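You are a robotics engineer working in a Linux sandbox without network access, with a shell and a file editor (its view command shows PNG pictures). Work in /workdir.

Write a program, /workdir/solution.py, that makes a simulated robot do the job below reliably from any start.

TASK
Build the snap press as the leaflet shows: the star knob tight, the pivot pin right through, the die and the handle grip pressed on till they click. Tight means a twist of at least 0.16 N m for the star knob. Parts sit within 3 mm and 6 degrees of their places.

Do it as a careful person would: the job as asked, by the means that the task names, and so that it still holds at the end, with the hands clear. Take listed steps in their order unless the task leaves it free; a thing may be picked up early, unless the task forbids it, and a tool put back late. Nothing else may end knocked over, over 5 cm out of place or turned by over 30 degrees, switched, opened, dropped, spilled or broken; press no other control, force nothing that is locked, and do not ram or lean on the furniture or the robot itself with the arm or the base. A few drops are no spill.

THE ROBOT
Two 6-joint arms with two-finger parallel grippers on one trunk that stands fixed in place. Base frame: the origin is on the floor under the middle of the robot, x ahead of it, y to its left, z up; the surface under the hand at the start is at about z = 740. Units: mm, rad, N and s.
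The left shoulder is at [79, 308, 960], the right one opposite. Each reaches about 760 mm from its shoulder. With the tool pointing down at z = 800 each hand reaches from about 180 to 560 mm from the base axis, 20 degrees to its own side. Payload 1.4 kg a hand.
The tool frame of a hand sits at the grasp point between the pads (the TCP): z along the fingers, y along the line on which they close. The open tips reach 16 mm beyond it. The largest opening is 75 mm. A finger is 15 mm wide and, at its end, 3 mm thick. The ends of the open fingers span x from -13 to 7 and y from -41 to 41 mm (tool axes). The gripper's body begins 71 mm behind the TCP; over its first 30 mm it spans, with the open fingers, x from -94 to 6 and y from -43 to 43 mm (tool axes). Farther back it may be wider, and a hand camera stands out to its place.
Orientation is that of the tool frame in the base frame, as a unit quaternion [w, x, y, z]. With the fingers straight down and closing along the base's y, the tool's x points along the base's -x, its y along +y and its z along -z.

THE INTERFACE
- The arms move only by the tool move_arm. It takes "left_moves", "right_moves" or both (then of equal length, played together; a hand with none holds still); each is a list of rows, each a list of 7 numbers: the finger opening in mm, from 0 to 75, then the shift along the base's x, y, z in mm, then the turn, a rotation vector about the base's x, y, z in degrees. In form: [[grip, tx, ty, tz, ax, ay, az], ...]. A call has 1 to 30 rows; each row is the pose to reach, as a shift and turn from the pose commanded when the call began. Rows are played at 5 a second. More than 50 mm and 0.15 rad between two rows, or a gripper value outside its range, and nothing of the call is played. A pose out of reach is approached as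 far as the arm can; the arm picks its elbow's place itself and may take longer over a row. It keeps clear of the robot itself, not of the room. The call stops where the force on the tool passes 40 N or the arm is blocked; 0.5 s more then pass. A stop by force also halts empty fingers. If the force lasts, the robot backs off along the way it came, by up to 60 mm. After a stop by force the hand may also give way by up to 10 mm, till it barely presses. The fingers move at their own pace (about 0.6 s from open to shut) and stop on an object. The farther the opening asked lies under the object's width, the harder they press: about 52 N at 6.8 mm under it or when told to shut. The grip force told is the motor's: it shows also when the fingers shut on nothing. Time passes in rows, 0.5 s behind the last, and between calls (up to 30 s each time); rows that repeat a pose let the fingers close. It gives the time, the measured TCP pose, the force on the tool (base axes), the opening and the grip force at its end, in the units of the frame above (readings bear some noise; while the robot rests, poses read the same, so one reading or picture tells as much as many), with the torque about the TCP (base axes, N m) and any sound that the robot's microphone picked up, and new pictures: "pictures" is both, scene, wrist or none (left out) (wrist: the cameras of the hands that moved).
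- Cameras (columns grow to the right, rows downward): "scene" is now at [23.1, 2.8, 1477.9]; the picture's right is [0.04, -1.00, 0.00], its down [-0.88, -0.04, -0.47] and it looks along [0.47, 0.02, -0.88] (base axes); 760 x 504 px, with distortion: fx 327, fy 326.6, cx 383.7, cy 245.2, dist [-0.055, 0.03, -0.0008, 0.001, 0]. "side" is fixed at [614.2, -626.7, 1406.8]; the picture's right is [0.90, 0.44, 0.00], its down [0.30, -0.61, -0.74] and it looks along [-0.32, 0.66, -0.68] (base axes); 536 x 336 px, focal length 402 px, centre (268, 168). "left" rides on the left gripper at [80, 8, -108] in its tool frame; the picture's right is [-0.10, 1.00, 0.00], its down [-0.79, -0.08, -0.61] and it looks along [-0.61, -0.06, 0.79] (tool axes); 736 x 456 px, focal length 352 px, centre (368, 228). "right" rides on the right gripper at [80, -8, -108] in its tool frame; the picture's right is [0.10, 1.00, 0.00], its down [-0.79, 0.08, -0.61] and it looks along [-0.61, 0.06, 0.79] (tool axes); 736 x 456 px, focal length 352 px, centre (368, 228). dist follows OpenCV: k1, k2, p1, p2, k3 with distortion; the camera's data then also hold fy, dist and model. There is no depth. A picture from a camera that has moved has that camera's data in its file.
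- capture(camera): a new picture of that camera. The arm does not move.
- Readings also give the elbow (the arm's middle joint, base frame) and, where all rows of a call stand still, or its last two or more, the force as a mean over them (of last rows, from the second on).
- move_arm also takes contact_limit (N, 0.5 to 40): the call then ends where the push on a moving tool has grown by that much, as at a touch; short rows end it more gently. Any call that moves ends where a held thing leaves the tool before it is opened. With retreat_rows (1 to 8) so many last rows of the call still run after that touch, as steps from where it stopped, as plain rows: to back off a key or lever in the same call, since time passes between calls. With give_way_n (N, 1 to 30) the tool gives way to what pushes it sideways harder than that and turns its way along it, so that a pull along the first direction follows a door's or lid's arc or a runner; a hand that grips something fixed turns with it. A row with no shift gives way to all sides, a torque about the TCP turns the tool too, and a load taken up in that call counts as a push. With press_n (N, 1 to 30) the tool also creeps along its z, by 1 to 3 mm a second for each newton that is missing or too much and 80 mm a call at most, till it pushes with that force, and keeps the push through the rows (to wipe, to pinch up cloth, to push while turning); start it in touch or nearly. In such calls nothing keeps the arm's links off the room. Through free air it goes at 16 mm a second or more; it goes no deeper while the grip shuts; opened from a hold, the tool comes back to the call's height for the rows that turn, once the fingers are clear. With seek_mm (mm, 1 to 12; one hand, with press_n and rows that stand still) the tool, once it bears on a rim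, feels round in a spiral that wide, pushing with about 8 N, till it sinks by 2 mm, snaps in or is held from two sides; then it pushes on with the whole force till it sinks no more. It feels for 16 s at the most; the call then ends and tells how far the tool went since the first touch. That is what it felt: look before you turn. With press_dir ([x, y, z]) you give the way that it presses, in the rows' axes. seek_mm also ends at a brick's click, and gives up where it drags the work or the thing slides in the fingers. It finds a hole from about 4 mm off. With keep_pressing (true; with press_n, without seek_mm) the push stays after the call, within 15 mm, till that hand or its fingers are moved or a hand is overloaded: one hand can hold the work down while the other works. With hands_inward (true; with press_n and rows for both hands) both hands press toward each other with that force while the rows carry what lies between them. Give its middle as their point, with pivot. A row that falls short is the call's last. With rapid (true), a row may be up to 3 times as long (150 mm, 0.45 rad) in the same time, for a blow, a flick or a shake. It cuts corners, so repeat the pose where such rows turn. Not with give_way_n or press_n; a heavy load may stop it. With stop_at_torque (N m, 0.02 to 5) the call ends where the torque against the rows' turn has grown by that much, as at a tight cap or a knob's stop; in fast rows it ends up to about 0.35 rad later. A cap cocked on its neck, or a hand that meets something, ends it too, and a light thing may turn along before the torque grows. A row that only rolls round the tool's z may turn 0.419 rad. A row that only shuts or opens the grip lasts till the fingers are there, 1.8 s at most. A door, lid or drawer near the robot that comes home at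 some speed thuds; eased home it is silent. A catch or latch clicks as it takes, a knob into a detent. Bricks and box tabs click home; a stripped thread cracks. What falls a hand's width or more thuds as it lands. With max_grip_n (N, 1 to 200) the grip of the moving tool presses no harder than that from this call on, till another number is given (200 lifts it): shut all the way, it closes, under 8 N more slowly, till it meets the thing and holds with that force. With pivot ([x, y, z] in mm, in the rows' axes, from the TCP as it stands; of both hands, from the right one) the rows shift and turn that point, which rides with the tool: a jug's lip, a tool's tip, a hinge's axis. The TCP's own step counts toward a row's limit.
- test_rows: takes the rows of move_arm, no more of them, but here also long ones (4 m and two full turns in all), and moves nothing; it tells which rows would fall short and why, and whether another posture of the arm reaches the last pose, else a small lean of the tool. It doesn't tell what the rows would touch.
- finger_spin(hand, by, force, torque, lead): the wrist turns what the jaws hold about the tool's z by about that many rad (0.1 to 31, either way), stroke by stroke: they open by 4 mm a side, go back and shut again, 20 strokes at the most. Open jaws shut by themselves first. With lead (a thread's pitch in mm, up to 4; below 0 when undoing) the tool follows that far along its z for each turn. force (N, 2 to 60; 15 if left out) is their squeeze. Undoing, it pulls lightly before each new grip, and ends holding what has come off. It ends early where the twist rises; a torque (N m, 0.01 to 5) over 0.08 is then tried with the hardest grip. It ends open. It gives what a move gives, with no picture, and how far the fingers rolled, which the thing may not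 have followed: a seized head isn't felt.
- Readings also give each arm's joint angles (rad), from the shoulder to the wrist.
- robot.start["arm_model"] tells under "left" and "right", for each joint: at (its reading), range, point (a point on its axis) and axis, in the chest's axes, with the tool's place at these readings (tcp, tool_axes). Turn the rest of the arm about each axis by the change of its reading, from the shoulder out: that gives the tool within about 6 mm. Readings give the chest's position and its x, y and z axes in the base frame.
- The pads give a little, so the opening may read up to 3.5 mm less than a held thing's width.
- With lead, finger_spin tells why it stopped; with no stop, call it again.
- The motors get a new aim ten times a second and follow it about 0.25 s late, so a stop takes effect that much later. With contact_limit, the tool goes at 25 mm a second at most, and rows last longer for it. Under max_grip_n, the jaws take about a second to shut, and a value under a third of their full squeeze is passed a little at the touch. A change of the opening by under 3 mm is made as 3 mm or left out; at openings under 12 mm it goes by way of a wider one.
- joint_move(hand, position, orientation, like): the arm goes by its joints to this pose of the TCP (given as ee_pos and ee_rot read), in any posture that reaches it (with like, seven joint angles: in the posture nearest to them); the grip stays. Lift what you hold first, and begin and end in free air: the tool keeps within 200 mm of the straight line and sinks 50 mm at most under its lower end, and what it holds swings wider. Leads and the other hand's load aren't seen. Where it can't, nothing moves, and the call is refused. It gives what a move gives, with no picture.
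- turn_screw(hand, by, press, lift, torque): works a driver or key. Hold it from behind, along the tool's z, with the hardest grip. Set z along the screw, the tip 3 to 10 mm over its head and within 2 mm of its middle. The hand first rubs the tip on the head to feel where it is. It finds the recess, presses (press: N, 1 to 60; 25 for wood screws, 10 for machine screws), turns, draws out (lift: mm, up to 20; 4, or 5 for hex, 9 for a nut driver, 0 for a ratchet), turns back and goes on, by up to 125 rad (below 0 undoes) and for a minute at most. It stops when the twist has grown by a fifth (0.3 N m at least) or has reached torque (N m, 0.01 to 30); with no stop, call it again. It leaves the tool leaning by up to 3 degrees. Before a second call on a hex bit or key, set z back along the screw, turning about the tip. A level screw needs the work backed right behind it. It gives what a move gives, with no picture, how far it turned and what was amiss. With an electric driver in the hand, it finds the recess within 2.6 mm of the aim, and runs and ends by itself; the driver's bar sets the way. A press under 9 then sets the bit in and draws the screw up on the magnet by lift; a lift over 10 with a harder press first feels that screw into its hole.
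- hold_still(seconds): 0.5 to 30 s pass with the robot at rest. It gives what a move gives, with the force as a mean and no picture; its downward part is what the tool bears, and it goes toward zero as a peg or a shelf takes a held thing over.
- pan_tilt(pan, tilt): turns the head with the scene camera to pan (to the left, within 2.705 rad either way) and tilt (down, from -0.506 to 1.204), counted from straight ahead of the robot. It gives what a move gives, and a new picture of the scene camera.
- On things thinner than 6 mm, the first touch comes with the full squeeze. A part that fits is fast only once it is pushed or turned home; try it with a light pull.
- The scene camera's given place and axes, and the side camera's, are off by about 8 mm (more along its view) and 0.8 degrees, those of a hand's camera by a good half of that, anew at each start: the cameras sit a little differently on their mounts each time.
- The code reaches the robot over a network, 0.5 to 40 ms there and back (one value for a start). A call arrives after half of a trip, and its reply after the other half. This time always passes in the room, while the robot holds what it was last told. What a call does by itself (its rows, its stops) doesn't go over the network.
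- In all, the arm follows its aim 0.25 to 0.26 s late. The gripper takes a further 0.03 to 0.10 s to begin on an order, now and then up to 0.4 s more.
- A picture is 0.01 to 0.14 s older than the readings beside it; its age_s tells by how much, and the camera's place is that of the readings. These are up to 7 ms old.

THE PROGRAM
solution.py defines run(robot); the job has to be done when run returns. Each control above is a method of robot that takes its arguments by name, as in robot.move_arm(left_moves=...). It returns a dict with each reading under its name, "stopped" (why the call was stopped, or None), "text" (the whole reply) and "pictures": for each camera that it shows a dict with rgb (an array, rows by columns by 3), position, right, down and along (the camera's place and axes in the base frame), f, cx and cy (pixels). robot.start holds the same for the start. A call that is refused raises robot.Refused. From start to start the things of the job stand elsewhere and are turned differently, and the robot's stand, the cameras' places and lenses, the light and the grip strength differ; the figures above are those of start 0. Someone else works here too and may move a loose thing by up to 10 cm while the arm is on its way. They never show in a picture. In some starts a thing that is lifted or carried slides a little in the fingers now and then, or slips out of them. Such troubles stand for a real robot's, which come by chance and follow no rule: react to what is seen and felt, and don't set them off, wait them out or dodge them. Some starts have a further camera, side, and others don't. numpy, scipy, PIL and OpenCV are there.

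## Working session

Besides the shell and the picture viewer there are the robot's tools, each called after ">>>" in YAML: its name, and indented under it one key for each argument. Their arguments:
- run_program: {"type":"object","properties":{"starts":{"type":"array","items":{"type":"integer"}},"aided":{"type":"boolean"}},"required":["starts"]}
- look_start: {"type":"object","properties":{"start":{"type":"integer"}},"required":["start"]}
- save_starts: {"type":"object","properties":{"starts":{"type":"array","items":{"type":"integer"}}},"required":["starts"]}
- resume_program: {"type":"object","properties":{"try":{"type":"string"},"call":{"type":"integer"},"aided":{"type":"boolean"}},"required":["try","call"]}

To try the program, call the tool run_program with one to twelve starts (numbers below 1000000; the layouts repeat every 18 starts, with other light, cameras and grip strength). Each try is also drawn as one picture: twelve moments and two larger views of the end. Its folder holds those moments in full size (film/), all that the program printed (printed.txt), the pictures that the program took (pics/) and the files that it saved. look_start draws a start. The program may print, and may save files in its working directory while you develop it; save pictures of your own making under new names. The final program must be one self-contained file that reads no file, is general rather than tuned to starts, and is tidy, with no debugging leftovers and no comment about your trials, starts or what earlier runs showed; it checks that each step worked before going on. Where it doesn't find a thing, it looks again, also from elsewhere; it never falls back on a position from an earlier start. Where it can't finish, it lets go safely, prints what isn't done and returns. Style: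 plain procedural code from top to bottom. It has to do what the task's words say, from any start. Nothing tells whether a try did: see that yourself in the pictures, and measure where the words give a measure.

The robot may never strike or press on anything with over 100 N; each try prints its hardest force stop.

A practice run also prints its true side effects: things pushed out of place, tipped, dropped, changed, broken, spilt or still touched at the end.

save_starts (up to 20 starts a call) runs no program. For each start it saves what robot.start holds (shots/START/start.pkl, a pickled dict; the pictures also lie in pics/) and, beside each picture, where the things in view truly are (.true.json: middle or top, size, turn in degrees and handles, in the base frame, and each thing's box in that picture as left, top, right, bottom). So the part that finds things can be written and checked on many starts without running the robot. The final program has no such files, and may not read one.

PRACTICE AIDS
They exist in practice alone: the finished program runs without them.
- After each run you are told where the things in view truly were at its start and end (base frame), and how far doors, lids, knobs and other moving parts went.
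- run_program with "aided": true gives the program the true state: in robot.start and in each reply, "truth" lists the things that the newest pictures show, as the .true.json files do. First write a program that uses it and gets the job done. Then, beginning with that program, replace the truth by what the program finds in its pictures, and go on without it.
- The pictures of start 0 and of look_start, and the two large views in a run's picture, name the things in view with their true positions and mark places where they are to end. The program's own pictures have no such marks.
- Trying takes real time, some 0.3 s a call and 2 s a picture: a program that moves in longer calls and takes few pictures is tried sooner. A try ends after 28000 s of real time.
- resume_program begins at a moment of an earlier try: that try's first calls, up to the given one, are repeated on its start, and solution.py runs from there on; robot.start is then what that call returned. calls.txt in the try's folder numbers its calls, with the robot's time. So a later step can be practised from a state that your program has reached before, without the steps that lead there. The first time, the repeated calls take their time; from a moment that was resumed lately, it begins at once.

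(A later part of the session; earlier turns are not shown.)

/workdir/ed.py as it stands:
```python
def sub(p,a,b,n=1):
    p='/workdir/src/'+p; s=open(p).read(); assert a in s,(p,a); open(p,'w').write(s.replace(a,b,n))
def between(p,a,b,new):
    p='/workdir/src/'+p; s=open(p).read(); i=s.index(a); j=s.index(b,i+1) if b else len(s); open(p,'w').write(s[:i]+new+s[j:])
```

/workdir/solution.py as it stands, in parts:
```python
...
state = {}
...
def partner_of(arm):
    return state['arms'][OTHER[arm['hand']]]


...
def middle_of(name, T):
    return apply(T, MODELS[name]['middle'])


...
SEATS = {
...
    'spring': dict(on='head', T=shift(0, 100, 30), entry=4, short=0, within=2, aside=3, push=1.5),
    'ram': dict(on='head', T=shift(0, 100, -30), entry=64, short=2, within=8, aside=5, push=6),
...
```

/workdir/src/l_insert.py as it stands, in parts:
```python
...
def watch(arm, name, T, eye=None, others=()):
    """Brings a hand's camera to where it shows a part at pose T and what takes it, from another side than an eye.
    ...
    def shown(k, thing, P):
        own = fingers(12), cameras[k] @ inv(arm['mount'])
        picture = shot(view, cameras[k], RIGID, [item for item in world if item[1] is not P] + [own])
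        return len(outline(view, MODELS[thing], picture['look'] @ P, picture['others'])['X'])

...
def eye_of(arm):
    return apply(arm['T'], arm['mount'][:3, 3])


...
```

```bash
cd /workdir; cat src/j_grasp.py src/k_hold.py src/k_room.py
```

```text
# ------------------------------------------------------------------ choosing grasps

# Faces to hold a part by: a frame whose y is the line of closing, the width there, and the x and z ranges.
HOLDS = {
    'die': [(np.eye(4), 22, (0, 0), (14, 21))],
    'head': [(shift(0, 62, 0), 28, (-12, 12), (40, 80)), (rz(90), 30, (52, 72), (40, 82)), (rz(90), 38, (25, 95), (8, 24))],
    'knob': [(np.eye(4), 31, (0, 0), (12, 19))],
    'spring': [(np.eye(4), 28, (0, 0), (6, 13))],
    'ram': [(np.eye(4), 29, (0, 0), (83, 87)), (np.eye(4), 16.2, (0, 0), (62, 76))],
    'lever': [(rz(90), 11.4, (22, 54), (-2, 8)), (rx(90), 24, (0, 0), (-54, -24))] * 2
             + [(LENGTHWISE @ rz(a), 10.9, (0, 0), (82, 98)) for a in range(0, 180, 20)],
    'pin': [(np.eye(4), 15, (0, 0), (41, 48))],
    'grip': [(np.eye(4), 23, (0, 0), (4, 85)), (np.eye(4), 23, (0, 0), (85, 93))],
}
# For each part, in the order of fitting: what takes it, its place there, how far it goes in from the first touch,
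# how far short of its place the fingers are to let go of it, how far short and aside it may then seem, and their push in N.
SEATS = {
    'die': dict(on='base', T=shift(0, 40, 18.3), entry=11, short=3, within=6.5, aside=4, push=4),
    'head': dict(on='base', T=shift(0, -60, 85), entry=28, short=0, within=3.5, aside=4, push=4),
    'knob': dict(on='base', T=shift(0, -60, 115), entry=15, short=7.5, within=10.5, aside=4, push=3),
    'spring': dict(on='head', T=shift(0, 100, 30), entry=4, short=0, within=2, aside=3, push=1.5),
    'ram': dict(on='head', T=shift(0, 100, -30), entry=64, short=2, within=8, aside=5, push=6),
    'lever': dict(on='head', T=shift(0, 62, 73), entry=26, short=.5, within=3, aside=3.5, push=1),
    'pin': dict(on='head', T=shift(21.5, 62, 73) @ ry(-90), entry=36.5, short=12, within=16, aside=4, push=3),
    'grip': dict(on='lever', T=shift(0, 75.6, 0) @ LENGTHWISE, entry=44, short=0, within=25, aside=10, push=3),
}
HOLDERS = {'die': [shift(-130, 270, 5)], 'ram': [shift(30, 200, 0)], 'pin': [PARTS['pin']['cradle']]}
PAD = np.array([(x, 0, z) for x, z in zip(*grid(np.arange(-12, 4, 1.5), np.arange(-5, 12.6, 1.5))) if x > .7 * z - 13])
WIDER = 16


@functools.lru_cache(None)
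def grasps_of(name):
    """Ways to hold a part: tool poses in its frame, their widths, and how sure a hold each gives."""
    part, found, mirror = [(MODELS[name], np.eye(4))], [], np.array([[[1, 1, 1]], [[1, -1, 1]]])
    n = (500 if PARTS[name]['round'] else 6000) // len(HOLDS[name])
    for frame, width, across, along in HOLDS[name]:
        G = ry(rng.uniform(0, 360, n)) @ rz(rng.choice([0, 180], n))
        on_pad = np.c_[rng.uniform(-3, 1, n), np.zeros(n), rng.uniform(0, 10, n)]
        G[:, :3, 3] = np.c_[rng.uniform(*across, n), np.zeros(n), rng.uniform(*along, n)]
        G[:, :3, 3] -= (G[:, :3, :3] @ on_pad[..., None])[..., 0]
        G = frame @ G
        fingers_ = ((FINGER_BALLS[:, :3] + [0, width / 2, 0]) * mirror).reshape(-1, 3)
        free = np.min([distance_to(part, placed(G @ shift(0, 0, back), fingers_), np.tile(FINGER_BALLS[:, 3], 2)).min(1)
                       for back in (2, -12, -30)], 0) > -.8
        G = G[free & (distance_to(part, placed(G, HAND_BALLS[:, :3]), HAND_BALLS[:, 3]).min(1) > 8)]
        touch = np.all([distance_to(part, placed(G, pad)) < .3 for pad in (PAD + [0, width / 2, 0]) * mirror], 0)
        share = touch / np.maximum(touch.sum(1, keepdims=True), 1)
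        centre = share @ PAD
        extent = np.sum(share * norm(PAD - centre[:, None]), 1)
        overhang = norm((placed(inv(G), np.array([LOADS[name][:3]]))[:, 0] - centre) * [1, 0, 1])
        sure = ramp(extent, 1.5, 4.5) * ramp(centre[:, 2], 12.5, 8) / (1 + overhang * LOADS[name][3] / (extent + .1) / 3)
        found.append((G[sure > .25], np.full(np.sum(sure > .25), float(width)), sure[sure > .25]))
    return [np.concatenate(column) for column in zip(*found)]


def distrust(name, failed):
    """Makes the grasps that are like a failed one less likely to be chosen."""
    G, _, sure = grasps_of(name)
    sure *= .4 + .6 * ramp(norm(G[:, :3, 3] - failed[:3, 3]) / 12 + angle_between(G[:, :3, 2], failed[:3, 2]) / 30, .5, 1)


def turns_of(name):
    return rz(np.arange(0, 360, 15)) if PARTS[name]['round'] else np.eye(4)[None]


def seat_of(name):
    return state['things'][SEATS[name]['on']] @ SEATS[name]['T']


def seat_for(name, T):
    """A part's seat; for a round part, turned about its axis as the part at pose T is."""
    seat = seat_of(name)
    M = inv(seat) @ T
    return seat @ spin(2, math.atan2(M[1, 0] - M[0, 1], M[0, 0] + M[1, 1]) * PARTS[name]['round'])


def miss_of(name):
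    """How a part stands off its seat."""
    return gap(seat_for(name, state['things'][name]), state['things'][name])


def way_in(name):
    """Poses that a part passes on its way into its seat."""
    return [seat_of(name) @ shift(0, 0, height) for height in (SEATS[name]['short'], SEATS[name]['entry'] + 30)]


def way_up(T):
    return [T, shift(0, 0, 60) @ T]


def way_out(name):
    """Poses that a part passes when it is taken: straight up, or out along its seat's axis if it sits there."""
    T, miss = state['things'][name], miss_of(name)
    if norm(miss[:2]) < 7 and abs(miss[2]) < SEATS[name]['entry'] + 5 and norm(miss[3:]) < .3:
        return [T, T @ shift(0, 0, SEATS[name]['entry'] + 25 - miss[2])]
    return [T, shift(0, 0, 50) @ T]


def ease(arm, name, way, G, widths):
    """How easily each grasp lets an arm take a part along a way and let go of it at that way's first pose.

    Gives a figure from 0 to 1 for each grasp, and the tool's pose at the best turn of a round part.
    """
    T = turns_of(name)[:, None] @ G
    tools = np.array([P @ T for P in way] + [way[0] @ T @ shift(0, 0, -back) for back in (0, 15, 45)])
    opened = np.r_[np.zeros(len(way)), [WIDER] * 3][:, None]
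    q, room = joints_for(arm, tools)
    room = room.min(0) * (np.ptp(q, axis=0).max(-1) < 1.8)
    lowest = placed(tools[0], HAND_BALLS[-1:, :3])[..., 0, 2] - HAND_BALLS[-1, 3]
    score = (room > .04) * (.25 + .75 * ramp(room, .04, .35)) * (lowest > TABLE_Z) * (tools[0, ..., 2, 2] < .2)
    world, (turns, grasps) = surroundings(name), np.nonzero(score)
    for first in range(0, len(turns), 300):
        i, j = turns[first:first + 300], grasps[first:first + 300]
        gaps = clearance(arm, q[:, i, j].reshape(-1, 6), world, widths[j] + opened, alone=True).reshape(len(tools), -1).min(0)
        score[i, j] *= ramp(gaps, 0, 2) * (.5 + .5 * ramp(gaps, 2, 4))
    return score.max(0), tools[0, score.argmax(0), np.arange(len(G))]


def spare_places(name, count, away_from=None):
    """Random poses in which a part can be put down on a free part of the board."""
    rests = [rest for rest in PARTS[name]['rests'] if name not in HOLDERS or rest[2, 2] < .1]
    T = rz(rng.uniform(0, 360, 40 * count)) @ np.array(rests)[rng.integers(0, len(rests), 40 * count)]
    T = T @ pose(None, -MODELS[name]['middle'])
    T[:, :2, 3] += rng.uniform((-175, -300), (60, 300), (len(T), 2))
    T[:, 2, 3] -= placed(T, MODELS[name]['V'])[..., 2].min(1)
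    skin = placed(T, MODELS[name]['skin'])
    others = [(MODELS[other], P) for other, P in state['things'].items() if other != name]
    free = (distance_to(others, skin).min(1) > 25) & (off_board(skin * 1.08).max(1) == 0)
    places = list(T[free]) if away_from is None else list(T[free & (norm(skin - away_from).min(1) > 150)])
    return places[:count] + HOLDERS.get(name, [])


def plan_carry(name, away_from=None):
    """The next carry that brings a part nearer its seat, or away from a point: the arm, the grasp, the tool's pose
    at the part, and where to put it down for another grasp (None where it goes straight to its seat)."""
    G, widths, sure = grasps_of(name)
    arms = list(state['arms'].values())

    def options(way, among=np.ones((2, len(G)), bool)):
        score, tools = np.zeros(among.shape), np.zeros(among.shape + (4, 4))
        for k, arm in enumerate(arms):
            if among[k].any():
                score[k, among[k]], tools[k, among[k]] = ease(arm, name, way, G[among[k]], widths[among[k]])
        return score, tools
    (start, tools), goal = options(way_out(name)), options(way_in(name))[0]
    routes = [(start * goal * sure * (away_from is None), None)]
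    if routes[0][0].max() < .12:
        wanted = np.zeros(start.shape, bool)
        for score in (start, goal):
            wanted.flat[np.argsort(-score * sure * rng.uniform(.5, 1, score.shape), None)[:len(G) // 4]] = True
        places = spare_places(name, 25 if PARTS[name]['round'] else 120, away_from)
        there = np.array([options(way_up(T), wanted & (start + goal > 0))[0] for T in places])
        onward = (there * goal * sure).max((1, 2))
        if not (there * start).max((1, 2)) @ onward:
            there = np.array([options(way_up(T))[0] for T in places])
            onward = np.array([np.max(np.minimum((mine * there * sure).max((1, 2)), onward)) for mine in there]) / 10
        routes += [(np.minimum(start * mine * sure, further) / 3 + .01 * start * mine * sure * further, T)
                   for mine, further, T in zip(there, onward, places)]
    score, place = max(routes, key=lambda route: route[0].max())
    k, j = np.unravel_index(score.argmax(), score.shape)
    note('plan', name, arms[k]['hand'], 'direct' if place is None else place[:3, 3], 'score', score[k, j], 'start', start[k, j], 'goal', goal[k, j], 'sure', sure[j], 'w', widths[j], 'lean', angle_between(-UP, tools[k, j, :3, 2]), 'best', start.max(1), goal.max(1))  #DBG
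    if not score[k, j]:
        raise Setback('no way to hold the ' + name)
    return arms[k], G[j], widths[j], tools[k, j], place


# ------------------------------------------------------------------ picking up and putting down

SQUEEZE = {'spring': 15}


def hold_doubt(held, mm=1.5, degrees=2.5):
    """A covariance for a held part's pose: it can slide and turn between the pads, but hardly across them."""
    carry = adjoint(inv(held['grasp']))
    return carry @ spread((mm, .3, mm), (.7, degrees / (3 if held['name'] == 'spring' else 1), .7)) @ carry.T


def find_slid(held, tool, pictures):
    """Fits a held part wherever it may have slid or turned between the pads."""
    model, offsets, guesses = MODELS[held['name']], square(5, 1)[:, [0, 2, 1]] @ tool[:3, :3].T, []
    for x, z, a in zip(*grid([-10, 0, 10], [-10, 0, 10, 20], np.arange(-30, 31, 6))):
        T = tool @ shift(x, 0, z) @ ry(a) @ held['grasp']
        score = match(model, T, pictures, offsets)
        guesses.append((score.max() * (1 - abs(a) / 200), pose(None, offsets[score.argmax()]) @ T))
    guesses.sort(key=lambda guess: -guess[0])
    doubt = hold_doubt(held, 10, 10) + spread(.5, .3)
    return max([fit(model, T, doubt, pictures, prior=tool @ held['grasp']) for _, T in guesses[:12]], key=merit)


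def check_hold(arm):
    """Looks at the held part and notes if it has slid in the fingers. Gives the view."""
    held, view = arm['held'], take_view(arm)
    name, expected = held['name'], arm['T'] @ held['grasp']
    pictures = [world_shot(view, name, slack=RIGID)]
    found = max([fit(MODELS[name], T, hold_doubt(held), pictures, prior=expected) for T in (expected, state['things'][name])], key=merit)
    if found['score'] < (.8 if found['count'] > 60 else .5) * held['score']:
        slid = find_slid(held, arm['T'], pictures)
        note('slid?', found['score'], slid['score'], six(gap(arm['T'], slid['T'] @ inv(held['grasp']))))  #DBG
        if merit(slid) > 1.25 * merit(found):
            found = slid
            held['T'] = held['grasp'] = held['seen'] = inv(arm['T']) @ slid['T']
    before, held['seen'] = held['seen'], inv(arm['T']) @ found['T']
    moved = gap(inv(before), inv(held['seen']))
    if norm(moved[:3]) > 3.5 and found['score'] > .4:
        held['T'] = held['grasp'] = held['seen']
    held['score'] = max(found['score'], .45)
    place_arm(arm)
    note('hold', name, keep('hold', [view]), 'w', arm['width'], 'score', found['score'], found['count'], six(gap(arm['T'], found['T'] @ inv(held['grasp']))), 'F', arm['force'])  #DBG
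    return view


def pick(arm, name, G, width, T):
    """Takes a part with the tool at pose T, after a last look at it, and lifts it."""
    park(partner_of(arm))
    set_opening(arm, width + WIDER, max_grip_n=SQUEEZE.get(name, 200))
    move_to(arm, joints_for(arm, T @ shift(0, 0, -45))[0])
    view, P = learn_from(take_view(arm)), state['things'][name]
    mm = .7 if name == 'spring' else 2
    found = fit(MODELS[name], P, upright_doubt(name, P, (mm, mm, .5), (1, 1, 3)), [world_shot(view, name)])
    note('last look', name, keep('look', [view]), found['score'], found['count'], middle_of(name, found['T']) - middle_of(name, P))  #DBG
    try:
        if found['score'] < .27:
            raise Setback('the %s is not where it was' % name)
        state['things'][name], T = found['T'], found['T'] @ inv(P) @ T
        for back, within in ((22, 2), (5, 2), (0, 1)):
            approach(arm, T @ shift(0, 0, -back), within)
        set_opening(arm, 0)
        note('at grasp', six(gap(T, arm['T'])), arm['force'], arm['width'])  #DBG
        if not width - 5 < arm['width'] < width + 5:
            raise Setback('the fingers missed the ' + name)
    except Setback:
        if found['score'] > .4:
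            distrust(name, G)
        set_opening(arm, width + WIDER)
        glide(arm, T @ shift(0, 0, -55))
        lose(name)
        raise
    grasp = inv(G @ step(gap(T, arm['T']) * [1, 0, 1, 0, 1, 0]))
    arm.update(held=dict(name=name, T=grasp, grasp=grasp, seen=grasp, width=width, score=.55),
               load=np.r_[apply(grasp, LOADS[name][:3]), LOADS[name][3]])
    place_arm(arm)
    glide(arm, way_out(name)[1] @ inv(grasp))
    check_hold(arm)


def let_go(arm):
    """Opens the fingers and draws them back."""
    arm['load'] = NO_LOAD
    glide(arm, arm['T'])
    width, arm['held'] = arm['held']['width'], None
    set_opening(arm, width + WIDER)
    glide(arm, arm['T'] @ shift(0, 0, -45))


def best_turn(arm, way):
    """The pose at the start of a way, turned so that the arm reaches it best with the part as it is held."""
    held = arm['held']
    score, tools = ease(arm, held['name'], way, inv(held['T'])[None], np.array([held['width']]))
    return tools[0] @ held['T'], score[0]


def put_down(arm, place):
    """Sets the held part down: at a place if that can be done, else where the fingers least stand in the way."""
    name, lift = arm['held']['name'], 0
    place, score = (None, 0) if place is None else best_turn(arm, way_up(place))
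    for lift in () if score else (0, 5, 12, 25):
        options = [best_turn(arm, way_up(shift(0, 0, lift) @ T)) for T in spare_places(name, 150)]
        place, score = max(options, key=lambda option: option[1])
        if score:
            break
    if not score:
        raise Setback('there is no place to put the %s down' % name)
    note('put down', name, place[:3, 3], score, lift)  #DBG
    park(partner_of(arm))
    move_to(arm, joints_for(arm, way_up(place)[1] @ inv(arm['held']['T']))[0])
    learn_from(check_hold(arm))
    T, ground = place @ inv(arm['held']['seen']), pose(None, place[:3, 3])
    for height in (60, 46):
        approach(arm, shift(0, 0, height) @ T, 1.5)
    if feed(arm, ground, inv(ground) @ T, 33, 7, -12 - lift, 1.5) > 10:
        glide(arm, shift(0, 0, 60) @ T)
        raise Setback('something is in the way of the ' + name)
    note('down', six(gap(place, state['things'][name])), arm['force'])  #DBG
    place = shift(0, 0, -lift) @ place
    let_go(arm)
    state['things'][name] = place
    found = fit_resting(name, place, [world_shot(take_view(arm), name)])
    note('lies', found['worth'], six(gap(place, found['T'])))  #DBG
    state['things'][name] = found['T']
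    if found['worth'] < .3:
        lose(name)


# ------------------------------------------------------------------ parts that no hand can take

def within_reach(name, way):
    """How easily a part can be taken along a way, from 0 to 1."""
    G, widths, sure = grasps_of(name)
    return max(np.max(ease(arm, name, way, G, widths)[0] * sure) for arm in state['arms'].values())


def plan_nudge(name, way):
    """An arm, and its tool's pose just behind a part, for pushing that along a way with closed fingers; or None."""
    T, n, options = state['things'][name], 6000, []
    centre, skin, ahead = apply(T, LOADS[name][:3]), apply(T, MODELS[name]['skin']), unit(way)
    for arm in state['arms'].values():
        tips = centre - ahead * (np.max((centre - skin) @ ahead) + rng.uniform(5, 25, (n, 1))) + rng.normal(0, 4, (n, 3))
        tips[:, 2] = skin[:, 2].min() + rng.uniform(5, 13, n)
        tools = facing(bearing(arm, centre) + rng.uniform(-60, 60, n), rng.uniform(0, 60, n)) @ rz(rng.uniform(-110, 110, n))
        tools[:, :3, 3] = tips - 14 * tools[:, :3, 2]
        q, room = joints_for(arm, np.array([tools, tools @ shift(0, 0, -40), pose(None, way) @ tools]))
        balls, radii = balls_at(arm, q[0], 0)
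        away = distance_to([(MODELS[name], T)], balls, radii)
        touch = balls[np.arange(n), away.argmin(1)] - centre
        fit_for_it = (np.abs(away.min(1) - 4.5) < 1.5) & (np.abs(np.cross(touch, ahead)[:, 2]) < 3)
        for k in np.nonzero(fit_for_it & (room.min(0) > .04) & (np.ptp(q, axis=0).max(1) < 1.8))[0]:
            if min(*clearance(arm, q[:, k], surroundings(name), 0, alone=True), *clearance(arm, q[1, k], surroundings(), 0, alone=True)) > 3:
                options.append((touch[k, 2] / 40 + tools[k, 2, 2], arm, tools[k]))
    return min(options, key=lambda option: option[0])[1:] if options else None


def nudge(name):
    """Pushes a part to where it can be taken, but no farther from the board."""
    T, skin = state['things'][name], apply(state['things'][name], MODELS[name]['skin'])
    ways = [length * rz(angle)[:3, 0] for angle, length in zip(*grid(np.arange(0, 360, 30), [35, 60]))]
    ways = [way for way in ways if off_board(middle_of(name, T) + way) < off_board(middle_of(name, T)) + 1
            and distance_to(surroundings(name), np.linspace(skin, skin + way, 8) + UP).min() > -1.5]
    gains = [within_reach(name, way_up(pose(None, way - 5 * unit(way)) @ T)) / norm(way) ** .3 for way in ways]
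    for k in np.argsort(gains)[::-1]:
        plan = gains[k] and plan_nudge(name, ways[k])
        if plan:
            break
    else:
        raise Setback('no hand gets at the ' + name)
    arm, start = plan
    note('nudge', name, arm['hand'], ways[k], gains[k], start[:3, 2], start[:3, 3] - middle_of(name, T))  #DBG
    park(partner_of(arm))
    set_opening(arm, 0, max_grip_n=200)
    move_to(arm, joints_for(arm, start @ shift(0, 0, -40))[0])
    learn_from(take_view(arm))
    approach(arm, start @ shift(0, 0, -15), 2)
    try:
        for share in np.linspace(0, 1, 7):
            approach(arm, pose(None, share * ways[k]) @ start, 1.5)
    finally:
        state['things'][name] = pose(None, arm['T'][:3, 3] - start[:3, 3]) @ T
        glide(arm, shift(0, 0, 45) @ arm['T'])
        lose(name)


def make_room(name):
    """Makes a part easier to get at, by taking away a neighbour that is in the way or by nudging it."""
    things, here = state['things'], middle_of(name, state['things'][name])
    for other in [other for other in PARTS if other != name and other in things]:
        if norm(middle_of(other, things[other]) - here) < 200 and norm(miss_of(other)[:3]) > 20:
            T = things.pop(other)
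            freed = within_reach(name, way_out(name)) > .05
            things[other] = T
            if freed and within_reach(other, way_out(other)):
                arm, G, width, T, place = plan_carry(other, away_from=here)
                pick(arm, other, G, width, T)
                put_down(arm, place)
                return
    nudge(name)
```

```bash
cd /workdir; cat src/l_insert.py src/m_knob.py src/y_debug.py src/z_run.py
```

```text
# ------------------------------------------------------------------ putting parts into their seats

LATERAL = [0, 1, 3, 4, 5]
CLICKING = ('die', 'grip')
SPRINGINESS = .4      # the push in N for each mm that the tool is ordered beyond what it touches
SPIRAL = np.array([[r * math.cos(a), r * math.sin(a)] for r, a in zip(np.sqrt(np.arange(20)), np.sqrt(np.arange(20)) * 4)])
RECEIVERS = {'base': [], 'head': [('head', (.5, .5, 1.5))], 'lever': [('head', (.5, .5, 1.5)), ('lever', (2, 1, 2.5))]}
FINGERTIPS = np.array(grid([-5.5, 5], [-2.3, 2.3], [14.5])).T


def viewpoints(arm, point, near, far, n=5000):
    """Joint angles and camera poses, at random, from which a hand's camera shows a point."""
    turned = facing(bearing(arm, point) + rng.uniform(-90, 90, n), rng.uniform(-10, 90, n), rng.uniform(-40, 40, n))
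    T = viewing_poses(arm, point, turned @ rz(rng.uniform(-90, 90, n)), rng.uniform(near, far, n), rng.uniform(-.7, .7, n))
    q, room = joints_for(arm, T)
    q, T = q[room > .12], T[room > .12]
    free = clearance(arm, q, surroundings(), 12) > 16
    return q[free], T[free] @ arm['mount']


def watch(arm, name, T, eye=None, others=()):
    """Brings a hand's camera to where it shows a part at pose T and what takes it, from another side than an eye.

    It keeps out of the way of the other arm at the joint angles listed in others.
    """
    other, point = partner_of(arm), T[:3, 3] if others else middle_of(name, T)
    q, cameras = viewpoints(arm, point, 140, 340)
    for beside in others:
        free = clearance(arm, q, [], 12, beside=beside) > 12
        q, cameras = q[free], cameras[free]

    def across(eyes):
        sight = apply(inv(T), eyes) - apply(inv(T), point)
        both, sideways = [np.einsum('...i,...j', v, v) for v in (unit(sight), unit(np.cross(sight, UP)))]
        return (.7 * sideways * PARTS[name]['round'] + .3 * (np.eye(3) - both)) / norm(sight)[..., None, None] ** 2
    blur = np.linalg.inv(across(cameras[:, :3, 3]) + (5e-6 * np.eye(3) if eye is None else across(eye)) + 1e-8 * np.eye(3))
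    sharp = 1 / (blur[:, 0, 0] + blur[:, 1, 1] + .2 * blur[:, 2, 2])
    world, view = [(MODELS[thing], P) for thing, P in state['things'].items() if thing != name], take_view(arm)
    world.append((fingers(round(other['width'])), T @ inv(other['held']['T']) if other['held'] else other['T']))

    def shown(k, thing, P):
        own = fingers(12), cameras[k] @ inv(arm['mount'])
        picture = shot(view, cameras[k], RIGID, [item for item in world if item[1] is not P] + [own])
        return len(outline(view, MODELS[thing], picture['look'] @ P, picture['others'])['X'])

    def worth(k):
        anchor = shown(k, SEATS[name]['on'], state['things'][SEATS[name]['on']])
        return shown(k, name, T) * norm(cameras[k, :3, 3] - point) * sharp[k] ** .5 * ramp(anchor, -20, 120)
    set_opening(arm, 12)
    for k in sorted(np.argsort(-sharp)[:60], key=worth)[:-7:-1]:
        try:
            move_to(arm, q[k])
            note('watch', cameras[k, :3, 3] - point, 'own', eye is not None and eye - point, len(q))  #DBG
            return
        except Setback:
            continue
    raise Setback('the %s camera finds no place to watch from' % arm['hand'])


def anchored(picture, model, T):
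    """A picture whose camera's pose has been corrected on a thing that stands at pose T."""
    carry = adjoint(inv(picture['look'] @ T))
    found = fit(model, T, carry @ picture['slack'] @ carry.T + spread(1, .3), [dict(picture, slack=RIGID)], WIDE[1:])
    note('   anchor', picture['view'].get('hand'), found['score'], found['count'], six(gap(T, found['T'])))  #DBG
    if found['score'] < .3 or found['count'] < 40:
        return picture
    look = picture['look'] @ found['T'] @ inv(T)
    carry = adjoint(look @ T)
    return dict(picture, look=look, slack=carry @ (found['doubt'] * 2 + spread(.15, .05)) @ carry.T)


def weakest(found):
    """The least share of a fit's outline that any one picture bears out."""
    return min([each['support'].mean() for each in found['each'] if len(each['support']) > 14], default=0)


def measure(name, views, arm=None):
    """Fits a part near its seat in pictures that are first tied to the base, and then to what takes the part.

    If an arm holds the part, the first view is that arm's.
    """
    things = state['things']
    pictures = [world_shot(view, 'base', slack=camera_doubt(view) * 2 + spread(1, .2)) for view in views]
    pictures = [anchored(picture, MODELS['base'], things['base']) for picture in pictures]

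    def showing(thing):
        return [dict(world_shot(p['view'], thing, camera=inv(p['look'])), slack=p['slack']) for p in pictures]
    for thing, degrees in RECEIVERS[SEATS[name]['on']]:
        found = fit(MODELS[thing], things[thing], spread(.5, degrees), showing(thing), WIDE[1:], seat_of(thing))
        note('   receiver', thing, found['score'], found['count'], six(gap(seat_of(thing), found['T'])))  #DBG
        if found['score'] > .35 and found['count'] > 50:
            things[thing] = found['T']
            pictures = [anchored(picture, MODELS[thing], things[thing]) for picture in showing(thing)]
    T, tool = things[name], arm and inv(arm['mount'] @ pictures[0]['look'])
    if arm:
        prior, carry = tool @ arm['held']['grasp'], adjoint(inv(pictures[0]['look'] @ T))
        doubt, starts = hold_doubt(arm['held']) + carry @ pictures[0]['slack'] @ carry.T, [(T, NEAR), (prior, NEAR)]
    else:
        prior, doubt = T, upright_doubt(name, T, *((1, 1) if name == 'spring' else (2.5, 2.5)))
        starts = [(T, NEAR), (T, WIDE[1:]), (seat_for(name, T), NEAR)]
    found = max([fit(MODELS[name], start, doubt, showing(name), rounds, prior) for start, rounds in starts], key=merit)
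    if arm and weakest(found) < .33:
        slid = find_slid(arm['held'], tool, showing(name))
        note('slid2?', found['score'], weakest(found), slid['score'], weakest(slid), six(gap(tool, slid['T'] @ inv(arm['held']['grasp']))))  #DBG
        if merit(slid) > 1.2 * merit(found):
            found = slid
            arm['held']['grasp'] = arm['held']['seen'] = inv(tool) @ slid['T']
    note('measure', name, keep('measure', views, T, found['T']), found['score'], [len(e['support']) for e in found['each']], np.array([e['support'].mean() for e in found['each'] if len(e['support'])]), 'by', six(gap(T, found['T'])), 'seat', six(gap(seat_of(name), found['T'] @ inv(seat_for(name, found['T'])) @ seat_of(name))), 'sd', np.sqrt(np.diag(found['doubt'])[:3]))  #DBG
    return found


def eye_of(arm):
    return apply(arm['T'], arm['mount'][:3, 3])


def locate_held(arm, way=None):
    """Finds with both cameras where the held part is, and tells whether they show it.

    Given the arm's joint angles along its way, the other hand looks from two sides and keeps off that way.
    """
    name, other = arm['held']['name'], partner_of(arm)
    views = [check_hold(arm), take_view(other)]
    if way:
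        watch(other, name, state['things'][name], eye_of(other), way)
        views.append(take_view(other))
    found = measure(name, views, arm)
    if found['score'] < .25 or weakest(found) < .14:
        return False
    arm['held']['T'] = inv(arm['T']) @ found['T']
    place_arm(arm)
    return True


def line_up(arm, name, height):
    """Holds a part in line with its seat, at some height over it."""
    for _ in range(4):
        approach(arm, seat_for(name, state['things'][name]) @ shift(0, 0, height) @ inv(arm['held']['T']), 1.2)
        before = state['things'][name]
        if not locate_held(arm):
            raise Setback('the cameras do not show the %s in the hand' % name)
        change = gap(before, state['things'][name])
        if norm(change[:3]) < 1.5 and norm(change[3:]) < 2 * DEG:
            return


def feed(arm, seat, grasp, touch, inside, goal, most, steer=(), counter=lambda force: None):
    """Feeds a part down its seat's axis, with the tool at pose grasp in the part's frame.

    Above the height touch it learns how far the tool trails its order; any more lag than that is a push.
    Above the height inside the part is kept in line, and felt round in a spiral (over a slot, to and fro) if it stalls;
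    below, only the axes to steer are. The feed ends at the height goal, at a click or at the most force. Gives the height then.
    """
    def miss():
        return gap(seat, arm['T'] @ inv(grasp))
    order, clicked = gap(seat, commanded(arm) @ inv(grasp)), state['clicked']
    spiral = list(np.diff(SPIRAL, axis=0) * ((1.5, 0) if 1 in steer and 0 not in steer else 1))
    start = miss()[2]
    trails = start - order[2] + 4
    for _ in range(90):
        height = miss()[2]
        if touch < height < start - 2.5:
            trails = min(height - order[2], (trails + height - order[2]) / 2 + 1)
        push = (height - order[2] - trails - 2) * SPRINGINESS
        note('   feed', six(miss()), 'trails', trails, 'f', push, 'F', arm['force'] @ seat[:3, :3], 'w', arm['width'], len(spiral))  #DBG
        if state['clicked'] > clicked or height < goal or (push > most if height < inside else not spiral):
            break
        if height > inside and push > min(most, 2):
            order[:2] += spiral.pop(0)
        else:
            axes = list(steer if height < inside else LATERAL) if push < 0 else []
            order[axes] -= .6 * miss()[axes]
            order[2] -= 2.5 if height > inside or most < 3 and height < 6 else 5
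        aim = order.copy()
        aim[2] = max(order[2], height - trails - 4)
        force = (aim[2] - order[2]) * SPRINGINESS
        if bear(arm, [seat @ step(aim) @ grasp], -force * seat[:3, 2], apply(seat, UP * height), other_aim=counter(force))['stopped']:
            break
    for _ in range(2):
        order[2] = max(order[2], miss()[2] - trails + 1.5)
        bear(arm, [seat @ step(order) @ grasp], np.zeros(3), seat[:3, 3], other_aim=counter(0))
    note('   eased', six(miss()), arm['force'] @ seat[:3, :3])  #DBG
    return miss()[2]


def hook_over(arm, seat, grasp):
    """Sets the spring down askew, draws its low side against the boss and rights it, so that it slips over."""
    def askew(side, share=1.):
        return rz(side) @ shift(2.2 * share, 0, 0) @ ry(11 * share) @ rz(-side) @ grasp
    sides = np.arange(0, 360, 30)
    q, room = joints_for(arm, seat @ shift(0, 0, 2) @ askew(sides))
    side = sides[np.minimum(clearance(arm, q, surroundings('spring'), arm['width']), 50 * room).argmax()]
    approach(arm, seat @ shift(0, 0, 18) @ askew(side), 1.2)
    feed(arm, seat, askew(side), 8, 8, -4, 1.2, LATERAL)
    inward = -(seat @ rz(side))[:3, 0]
    for shares, force in (([1, 1], -2 * UP), ([1, 1, 1, .8, .6, .4, .2, 0, 0], 2.5 * (inward - UP)), ([0, 0], -2.5 * UP)):
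        bear(arm, [seat @ askew(side, share) for share in shares], force, seat[:3, 3])
        note('   hook', side, six(gap(seat, arm['T'] @ inv(grasp))), arm['force'])  #DBG
    glide(arm, arm['T'])


def is_in(name, slack=0.):
    """Whether a part sits as deep and as straight as it has to when the fingers let go of it."""
    miss = miss_of(name)
    aside = norm(miss[:2]) < SEATS[name]['aside'] + slack and (name != 'lever' or abs(miss[1]) < 1.3 + slack * .4)
    return aside and miss[2] < SEATS[name]['within'] + slack and norm(miss[3:]) < (6 + 3 * slack) * DEG


def insert(arm):
    """Carries the held part to its seat and feeds it in; draws it out again if it does not get there."""
    name, held = arm['held']['name'], arm['held']
    entry, short, push = (SEATS[name][key] for key in ('entry', 'short', 'push'))
    inside, goal = entry - 4.5, short if name in ('ram', 'lever', 'pin') else -5
    seat = best_turn(arm, way_in(name))[0] @ shift(0, 0, -short)
    tools = [seat @ shift(0, 0, height) @ inv(held['T']) for height in (short, entry + 5, entry + 30)]
    move_to(arm, joints_for(arm, tools[2])[0])
    check_hold(arm)
    way = list(joints_for(arm, np.array([T @ shift(0, 0, -back) for T in tools for back in (0, 45)]))[0])
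    watch(partner_of(arm), name, tools[1] @ held['T'], apply(tools[1], arm['mount'][:3, 3]), way)
    try:
        line_up(arm, name, entry + 22)
        for _ in range(4):
            height = entry + 10 if miss_of(name)[2] > inside - 12 else miss_of(name)[2] + 14
            line_up(arm, name, height)
            locate_held(arm, way)
            seat, touch = seat_for(name, state['things'][name]), entry + 1 if height > entry else height - 9
            if name == 'spring':
                hook_over(arm, seat, inv(held['T']))
            else:
                feed(arm, seat, inv(held['T']), touch, inside, goal, push, (1, 3) * (name == 'lever'))
            locate_held(arm)
            if is_in(name):
                for _ in range(2):
                    if name == 'grip' and not state['clicked']:
                        press_grip(arm)
                return
        raise Setback('the %s does not go in' % name)
    except Setback:
        if arm['held'] and state['clicked'] and name in CLICKING:
            return
        if arm['held']:
            glide(arm, tools[2])
        raise


def fingertip_grasp(face, *without, arms=None):
    """An arm, and its tool's pose in the frame of a face, for pushing along the face's -z with closed fingertips."""
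    n, options = 3000, []
    tips = rz(rng.uniform(0, 360, n)) @ ry(rng.uniform(0, 50, n)) @ rz(rng.uniform(0, 360, n)) @ DOWN @ shift(0, 0, -14)
    corners = placed(tips, FINGERTIPS)
    tips[:, :3, 3] -= corners[np.arange(n), corners[..., 2].argmin(1)] * [.7, .7, 1]
    for arm in arms or state['arms'].values():
        q, room = joints_for(arm, np.array([face @ shift(0, 0, z) @ tips for z in (0, 35)]))
        k = np.nonzero(room.min(0) > .1)[0][:600]
        if len(k):
            gaps = clearance(arm, q[:, k].reshape(-1, 6), surroundings(*without), 0, alone=not arms).reshape(2, -1).min(0)
            score = (gaps > 3) * ramp(gaps, -5, 10) * ramp(room.min(0)[k], -.1, .4) * tips[k, 2, 2] ** 2
            options.append((score.max(), arm, tips[k[score.argmax()]]))
    score, arm, tip = max(options, key=lambda option: option[0], default=(0, None, None))
    if not score:
        raise Setback('no hand reaches there to push')
    note('fingertip', arm['hand'], score, angle_between(-UP, tip[:3, 2]))  #DBG
    return arm, tip


def bring_fingertips(arm, face, tip, gap_):
    """Takes the closed fingertips to just before a face."""
    set_opening(arm, 0, max_grip_n=200)
    move_to(arm, joints_for(arm, face @ shift(0, 0, 25) @ tip)[0])
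    learn_from(take_view(arm))
    approach(arm, face @ shift(0, 0, gap_) @ tip, 1.2)


def push_home(name, most):
    """Pushes a part along its axis with closed fingertips on its end, with up to a force."""
    face, out = seat_of(name) @ shift(0, 0, MODELS[name]['V'][:, 2].max()), max(miss_of(name)[2], 0)
    arm, tip = fingertip_grasp(face, name)
    park(partner_of(arm))
    bring_fingertips(arm, face @ shift(0, 0, out), tip, 9)
    height = feed(arm, face, tip, out + 2, out + 2, -25 if most > 5 else -2.5, most)
    state['things'][name] = seat_for(name, state['things'][name]) @ shift(0, 0, np.clip(height, 0, out))
    glide(arm, face @ shift(0, 0, out + 25) @ tip)


def press_grip(arm):
    """Pushes the held grip on till it clicks, while the other hand holds the press against it."""
    back = state['things']['head'] @ shift(0, 48, 73) @ rx(90)
    other, tip = fingertip_grasp(back, 'head', 'lever', arms=[partner_of(arm)])
    bring_fingertips(other, back, tip, 3)
    resting, grasp, height = commanded(other), inv(arm['held']['T']), miss_of('grip')[2]

    def counter(force):
        return pushing(other, back @ shift(0, 0, -3 * (force > 0)) @ inv(back) @ resting, -force * back[:3, 2], back[:3, 3])
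    seat = state['things']['grip'] @ shift(0, 0, -height)
    approach(arm, seat @ shift(0, 0, height + 15) @ grasp, 2)
    feed(arm, seat, grasp, height + 4, 50, -30, 29, counter=counter)
    glide(other, back @ shift(0, 0, 25) @ tip)


def centre_grip(arm):
    """Swings the lever, which has some play on its pin, till the held grip stands over the middle of the base."""
    things, pivot = state['things'], seat_of('lever')[:3, 3]
    watch(partner_of(arm), 'grip', things['grip'], eye_of(arm), [arm['q']])
    for _ in range(3):
        if not locate_held(arm):
            return
        aside = apply(inv(things['base']), middle_of('grip', things['grip']))[0]
        note('centre', aside)  #DBG
        if abs(aside) < 1:
            return
        turn = about(pivot, spin(2, aside / norm(middle_of('grip', things['grip']) - pivot)))
        things['lever'] = turn @ things['lever']
        settle(arm, turn @ arm['T'], .7)


# ------------------------------------------------------------------ screwing the knob down

PITCH, THREAD = 1.25, 7.5
TWIST = .5


def plan_strokes():
    """The arm, the grasp and the azimuths with which the knob on its stud is turned best."""
    seat, world, options = seat_of('knob'), surroundings('knob'), []
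    for arm in state['arms'].values():
        azimuths = bearing(arm, seat[:3, 3]) + np.arange(150, -151, -5)
        for lean in range(10, 56, 5):
            G = shift(0, 0, 16) @ facing(0, lean) @ shift(3, 0, -3)
            q, room = joints_for(arm, np.array([seat @ shift(0, 0, z) @ rz(azimuths) @ G for z in (0, THREAD)]))
            room = np.minimum(room.min(0), clearance(arm, q[0], world, 48, alone=True) / 15)
            for count in range(9, 26, 2):
                least = np.lib.stride_tricks.sliding_window_view(room, count).min(1)
                score = min(least.max(), .2) * count ** .5 * (1 - lean / 150)
                options.append((score, arm, G, azimuths[least.argmax():][:count]))
    return max(options, key=lambda option: option[0])[1:]


def tighten():
    """Runs the knob down with a light grip, which slips at the stop, and then tightens it with a firm one."""
    seat, (arm, G, azimuths) = seat_of('knob'), plan_strokes()
    note('strokes', arm['hand'], azimuths[[0, -1]], angle_between(-UP, G[:3, 2]))  #DBG
    height, free, firm, twist = min(miss_of('knob')[2], THREAD), [], False, 0

    def at(azimuth):
        return seat @ shift(0, 0, max(height, 0)) @ rz(azimuth) @ G
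    park(partner_of(arm))
    set_opening(arm, 46)
    move_to(arm, joints_for(arm, at(azimuths[0]) @ shift(0, 0, -45))[0])
    learn_from(take_view(arm))
    glide(arm, at(azimuths[0]))
    while twist < TWIST and height > -THREAD:
        set_opening(arm, 0, max_grip_n=200 if firm else 10)
        if arm['width'] < 25:
            break
        azimuth = azimuths[0] if firm else azimuths[-1]
        if not firm:
            bear(arm, [at(a) for a in azimuths], -2 * UP * (len(free) < 4), seat[:3, 3])
        while azimuth > azimuths[-1] and twist < TWIST:
            azimuth -= 1 if twist > .1 else 2.5
            follow(arm, [at(azimuth)] * 2)
            twist = arm['moment'][2] - np.median(free or .08)
            note('  firm', azimuth, twist, six(gap(at(azimuth) @ inv(G), arm['T'] @ inv(G))))  #DBG
        note('  stroke', height, arm['moment'][2], arm['width'], six(gap(at(azimuth) @ inv(G), arm['T'] @ inv(G))))  #DBG
        if len(free) < 8 and height > 3:
            free.append(arm['moment'][2])
        height -= PITCH * (azimuths[0] - azimuth) / 360
        firm = arm['moment'][2] > np.median(free or .08) + .1 or height < -1.5
        glide(arm, arm['T'])
        set_opening(arm, 46)
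        if twist < TWIST:
            follow(arm, [at(a) for a in azimuths[::-1]])
    set_opening(arm, 46, max_grip_n=200)
    glide(arm, arm['T'] @ shift(0, 0, -45))
    state['things']['knob'] = seat @ shift(0, 0, max(height, 0))
    if twist < TWIST:
        raise Setback('the knob does not get tight')


import pickle, time, os  #DBG
np.set_printoptions(precision=2, suppress=True, linewidth=200)  #DBG
_log = []  #DBG
def note(*a):  #DBG
    a = [round(float(x), 2) if isinstance(x, (float, np.floating)) else x for x in a]  #DBG
    _log.append(' '.join(map(str, ['[%d %.0f]' % (state.get('calls', 0), time.process_time())] + a)))  #DBG
    with open('notes.txt', 'a') as f: f.write(_log[-1] + '\n')  #DBG
def trace(arm, rows, reply):  #DBG
    state['calls'] = state.get('calls', 0) + 1  #DBG
    h = arm['hand']  #DBG
    with open('trace.pkl', 'ab') as f: pickle.dump((state['calls'], h, arm['aim'], arm['read'], reply[h + '_contact_force'], reply[h + '_moment'], arm['width'], reply[h + '_grasp_force'], reply['t']), f)  #DBG
    known = ('t:', 'chest', 'head pan', 'stops so far') + tuple(a + b for a in SIDE for b in ('_ee_', '_contact', '_mean', '_moment', '_grip', '_grasp', '_joint', '_elbow', ' joints allow'))  #DBG
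    more = [l for l in reply['text'].split('\n') if l and not l.startswith(known)]  #DBG
    if more: note('TEXT', more, {k: v for k, v in reply.items() if 'sound' in k})  #DBG
    if reply['stopped'] or 'out of reach' in reply['text']:  #DBG
        note('STOP', arm['hand'], reply['stopped'], [l for l in reply['text'].split('\n') if 'reach' in l], arm['force'], arm['read'])  #DBG
def slim(view):  #DBG
    v = {k: x for k, x in view.items() if isinstance(k, str) and k not in PAINTS + ['edges', 'image', 'rgb', 'contrast']}  #DBG
    v['png'] = cv2.imencode('.png', view['rgb'])[1]  #DBG
    return v  #DBG
def plain_state():  #DBG
    s = {k: x for k, x in state.items() if k not in ('robot', 'views')}  #DBG
    s['arms'] = {h: {**a, 'sightings': [{k: v[k] for k in ('hand', 'read', 'way', 'load', 'sighting')} for v in a['sightings']]} for h, a in s['arms'].items()}  #DBG
    return s  #DBG
_count = [0]  #DBG
def keep(tag, *things):  #DBG
    _count[0] += 1  #DBG
    things = [[slim(v) for v in t] if isinstance(t, list) and t and isinstance(t[0], dict) and 'rgb' in t[0] else t for t in things]  #DBG
    pickle.dump((plain_state(), *things), open('k%03d_%s.pkl' % (_count[0], tag), 'wb'))  #DBG
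    return 'k%03d@%d' % (_count[0], state.get('all', 0))  #DBG
def six(d): return np.r_[d[:3], np.degrees(d[3:])].round(1)  #DBG
class Counting:  #DBG
    def __init__(self, robot): self.robot, self.start = robot, robot.start  #DBG
    def __getattr__(self, name):  #DBG
        if name == 'Refused': return self.robot.Refused  #DBG
        state['all'] = state.get('all', 0) + 1  #DBG
        return getattr(self.robot, name)  #DBG
def restore(robot, run, k):  #DBG
    import glob  #DBG
    state.update(pickle.load(open(glob.glob('/workdir/runs/%s*/k%03d_*.pkl' % (run, k))[0], 'rb'))[0]); state.setdefault('clicked', False); state['robot'] = Counting(robot); _count[0] = k  #DBG
    fix_state()  #DBG
    note('restored', state['all'], [a['read'] - read_joints(robot.start, h) for h, a in state['arms'].items() if h + '_ee_pos' in robot.start])  #DBG
def fix_state():  #DBG
    for a in state['arms'].values():  #DBG
        if a['held']: a['held'].setdefault('seen', a['held']['grasp'])  #DBG
    state.setdefault('last_seen', {})  #DBG
    if 'press' in state['things']: del state['things']['press']; state['things'].update(base=np.eye(4), board=np.eye(4))  #DBG
    state['fixtures'].pop('unseen', 0); state['fixtures']['board'] = block(*BOARD, TABLE_Z, 0), np.eye(4)  #DBG
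    for a in state['arms'].values():  #DBG
        for v in [a] + a['sightings']:  #DBG
            if np.ndim(v['load']) == 0: v['load'] = np.array([0, 0, 0, v['load']])  #DBG
def old_gaze(run):  #DBG
    import glob  #DBG
    state['gaze'] = .05, 1.02, pickle.load(open(glob.glob('/workdir/runs/%s*/k*_survey.pkl' % run)[0], 'rb'))[1][0]['camera']  #DBG


def empty_hands():
    for _ in range(4):
        if holder():
            attempt(put_down, holder(), None)


def build_press(to_do):
    """Fits the parts in their order, and strikes each off the list when it is in.

    After every second setback the part is laid down, and the part that may be barring its way is checked again.
    """
    barred_by = {'ram': 'spring', 'pin': 'lever'}
    setbacks = dict.fromkeys(to_do, 0)
    while to_do and max(setbacks.values()) < 9:
        name = to_do[0]
        if attempt(fit_part, name):
            to_do.pop(0)
            continue
        setbacks[name] += 1
        if all([attempt(park, arm) for arm in state['arms'].values()]):
            follow_press()
        if setbacks[name] % 2 == 0:
            if seems_in(name) and name != 'knob':
                attempt(fetch, name)
            empty_hands()
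            if name in barred_by and not seems_in(name):
                to_do.insert(0, barred_by[name])


def run(robot):
    robot = Counting(robot)  #DBG
    set_up(robot)
    to_do = list(SEATS) + ['pin']      # the pin is checked once more after the grip has been pressed on
    if attempt(take_stock):
        build_press(to_do)
    empty_hands()
    for arm in state['arms'].values():
        attempt(park, arm)
    print('Not done: ' + ', '.join(dict.fromkeys(to_do)) if to_do else 'The press is built.')
```

```bash
cd /workdir; python3 - <<'E'
from ed import sub
sub('l_insert.py', '''def watch(arm, name, T, eye=None, others=()):
    """Brings a hand's camera to where it shows a part at pose T and what takes it, from another side than an eye.
''', '''def watch(arm, name, T, eye=None, others=(), landmark=None):
    """Brings a hand's camera to where it shows a part at pose T and what takes it (or a landmark), from another side than an eye.
''')
sub('l_insert.py', '''    other, point = partner_of(arm), T[:3, 3] if others else middle_of(name, T)
''', '''    other, point, landmark = partner_of(arm), T[:3, 3] if others else middle_of(name, T), landmark or SEATS[name]['on']
''')
sub('l_insert.py', '''        anchor = shown(k, SEATS[name]['on'], state['things'][SEATS[name]['on']])
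''', '''        anchor = shown(k, landmark, state['things'][landmark])
''')
sub('l_insert.py', '''eye_of(arm), [arm['q']])''', '''eye_of(arm), [arm['q']], 'base')''')
E
./build.sh; python3 -c "import ast;ast.parse(open('solution.py').read())"; cat s.sh n.sh; wc -l solution.py
```

```text
#!/bin/bash
# s.sh RUN: short story of each try
for d in runs/${1}*; do echo "== $d"; grep -e SETBACK -e DONE -e 'put down' -e again -e STOP -e 'slid?' -e CRASH -e TEXT $d/notes.txt | sed 's/  */ /g; s/\[ /[/g; s/ \]/]/g' | cut -c1-130; done
#!/bin/bash
# n.sh RUN[_startN] [extra grep -v patterns]: the notes of a run, without the survey's
d=$(ls -d runs/${1}* | head -1); shift
grep -v -e '\] sight' -e '  try' -e cradle -e misfit -e '\] mount' -e '\] press' -e '\] leaflet' "$@" $d/notes.txt | sed 's/  */ /g; s/\[ /[/g; s/ \]/]/g' | cut -c1-200
2592 solution.py
```

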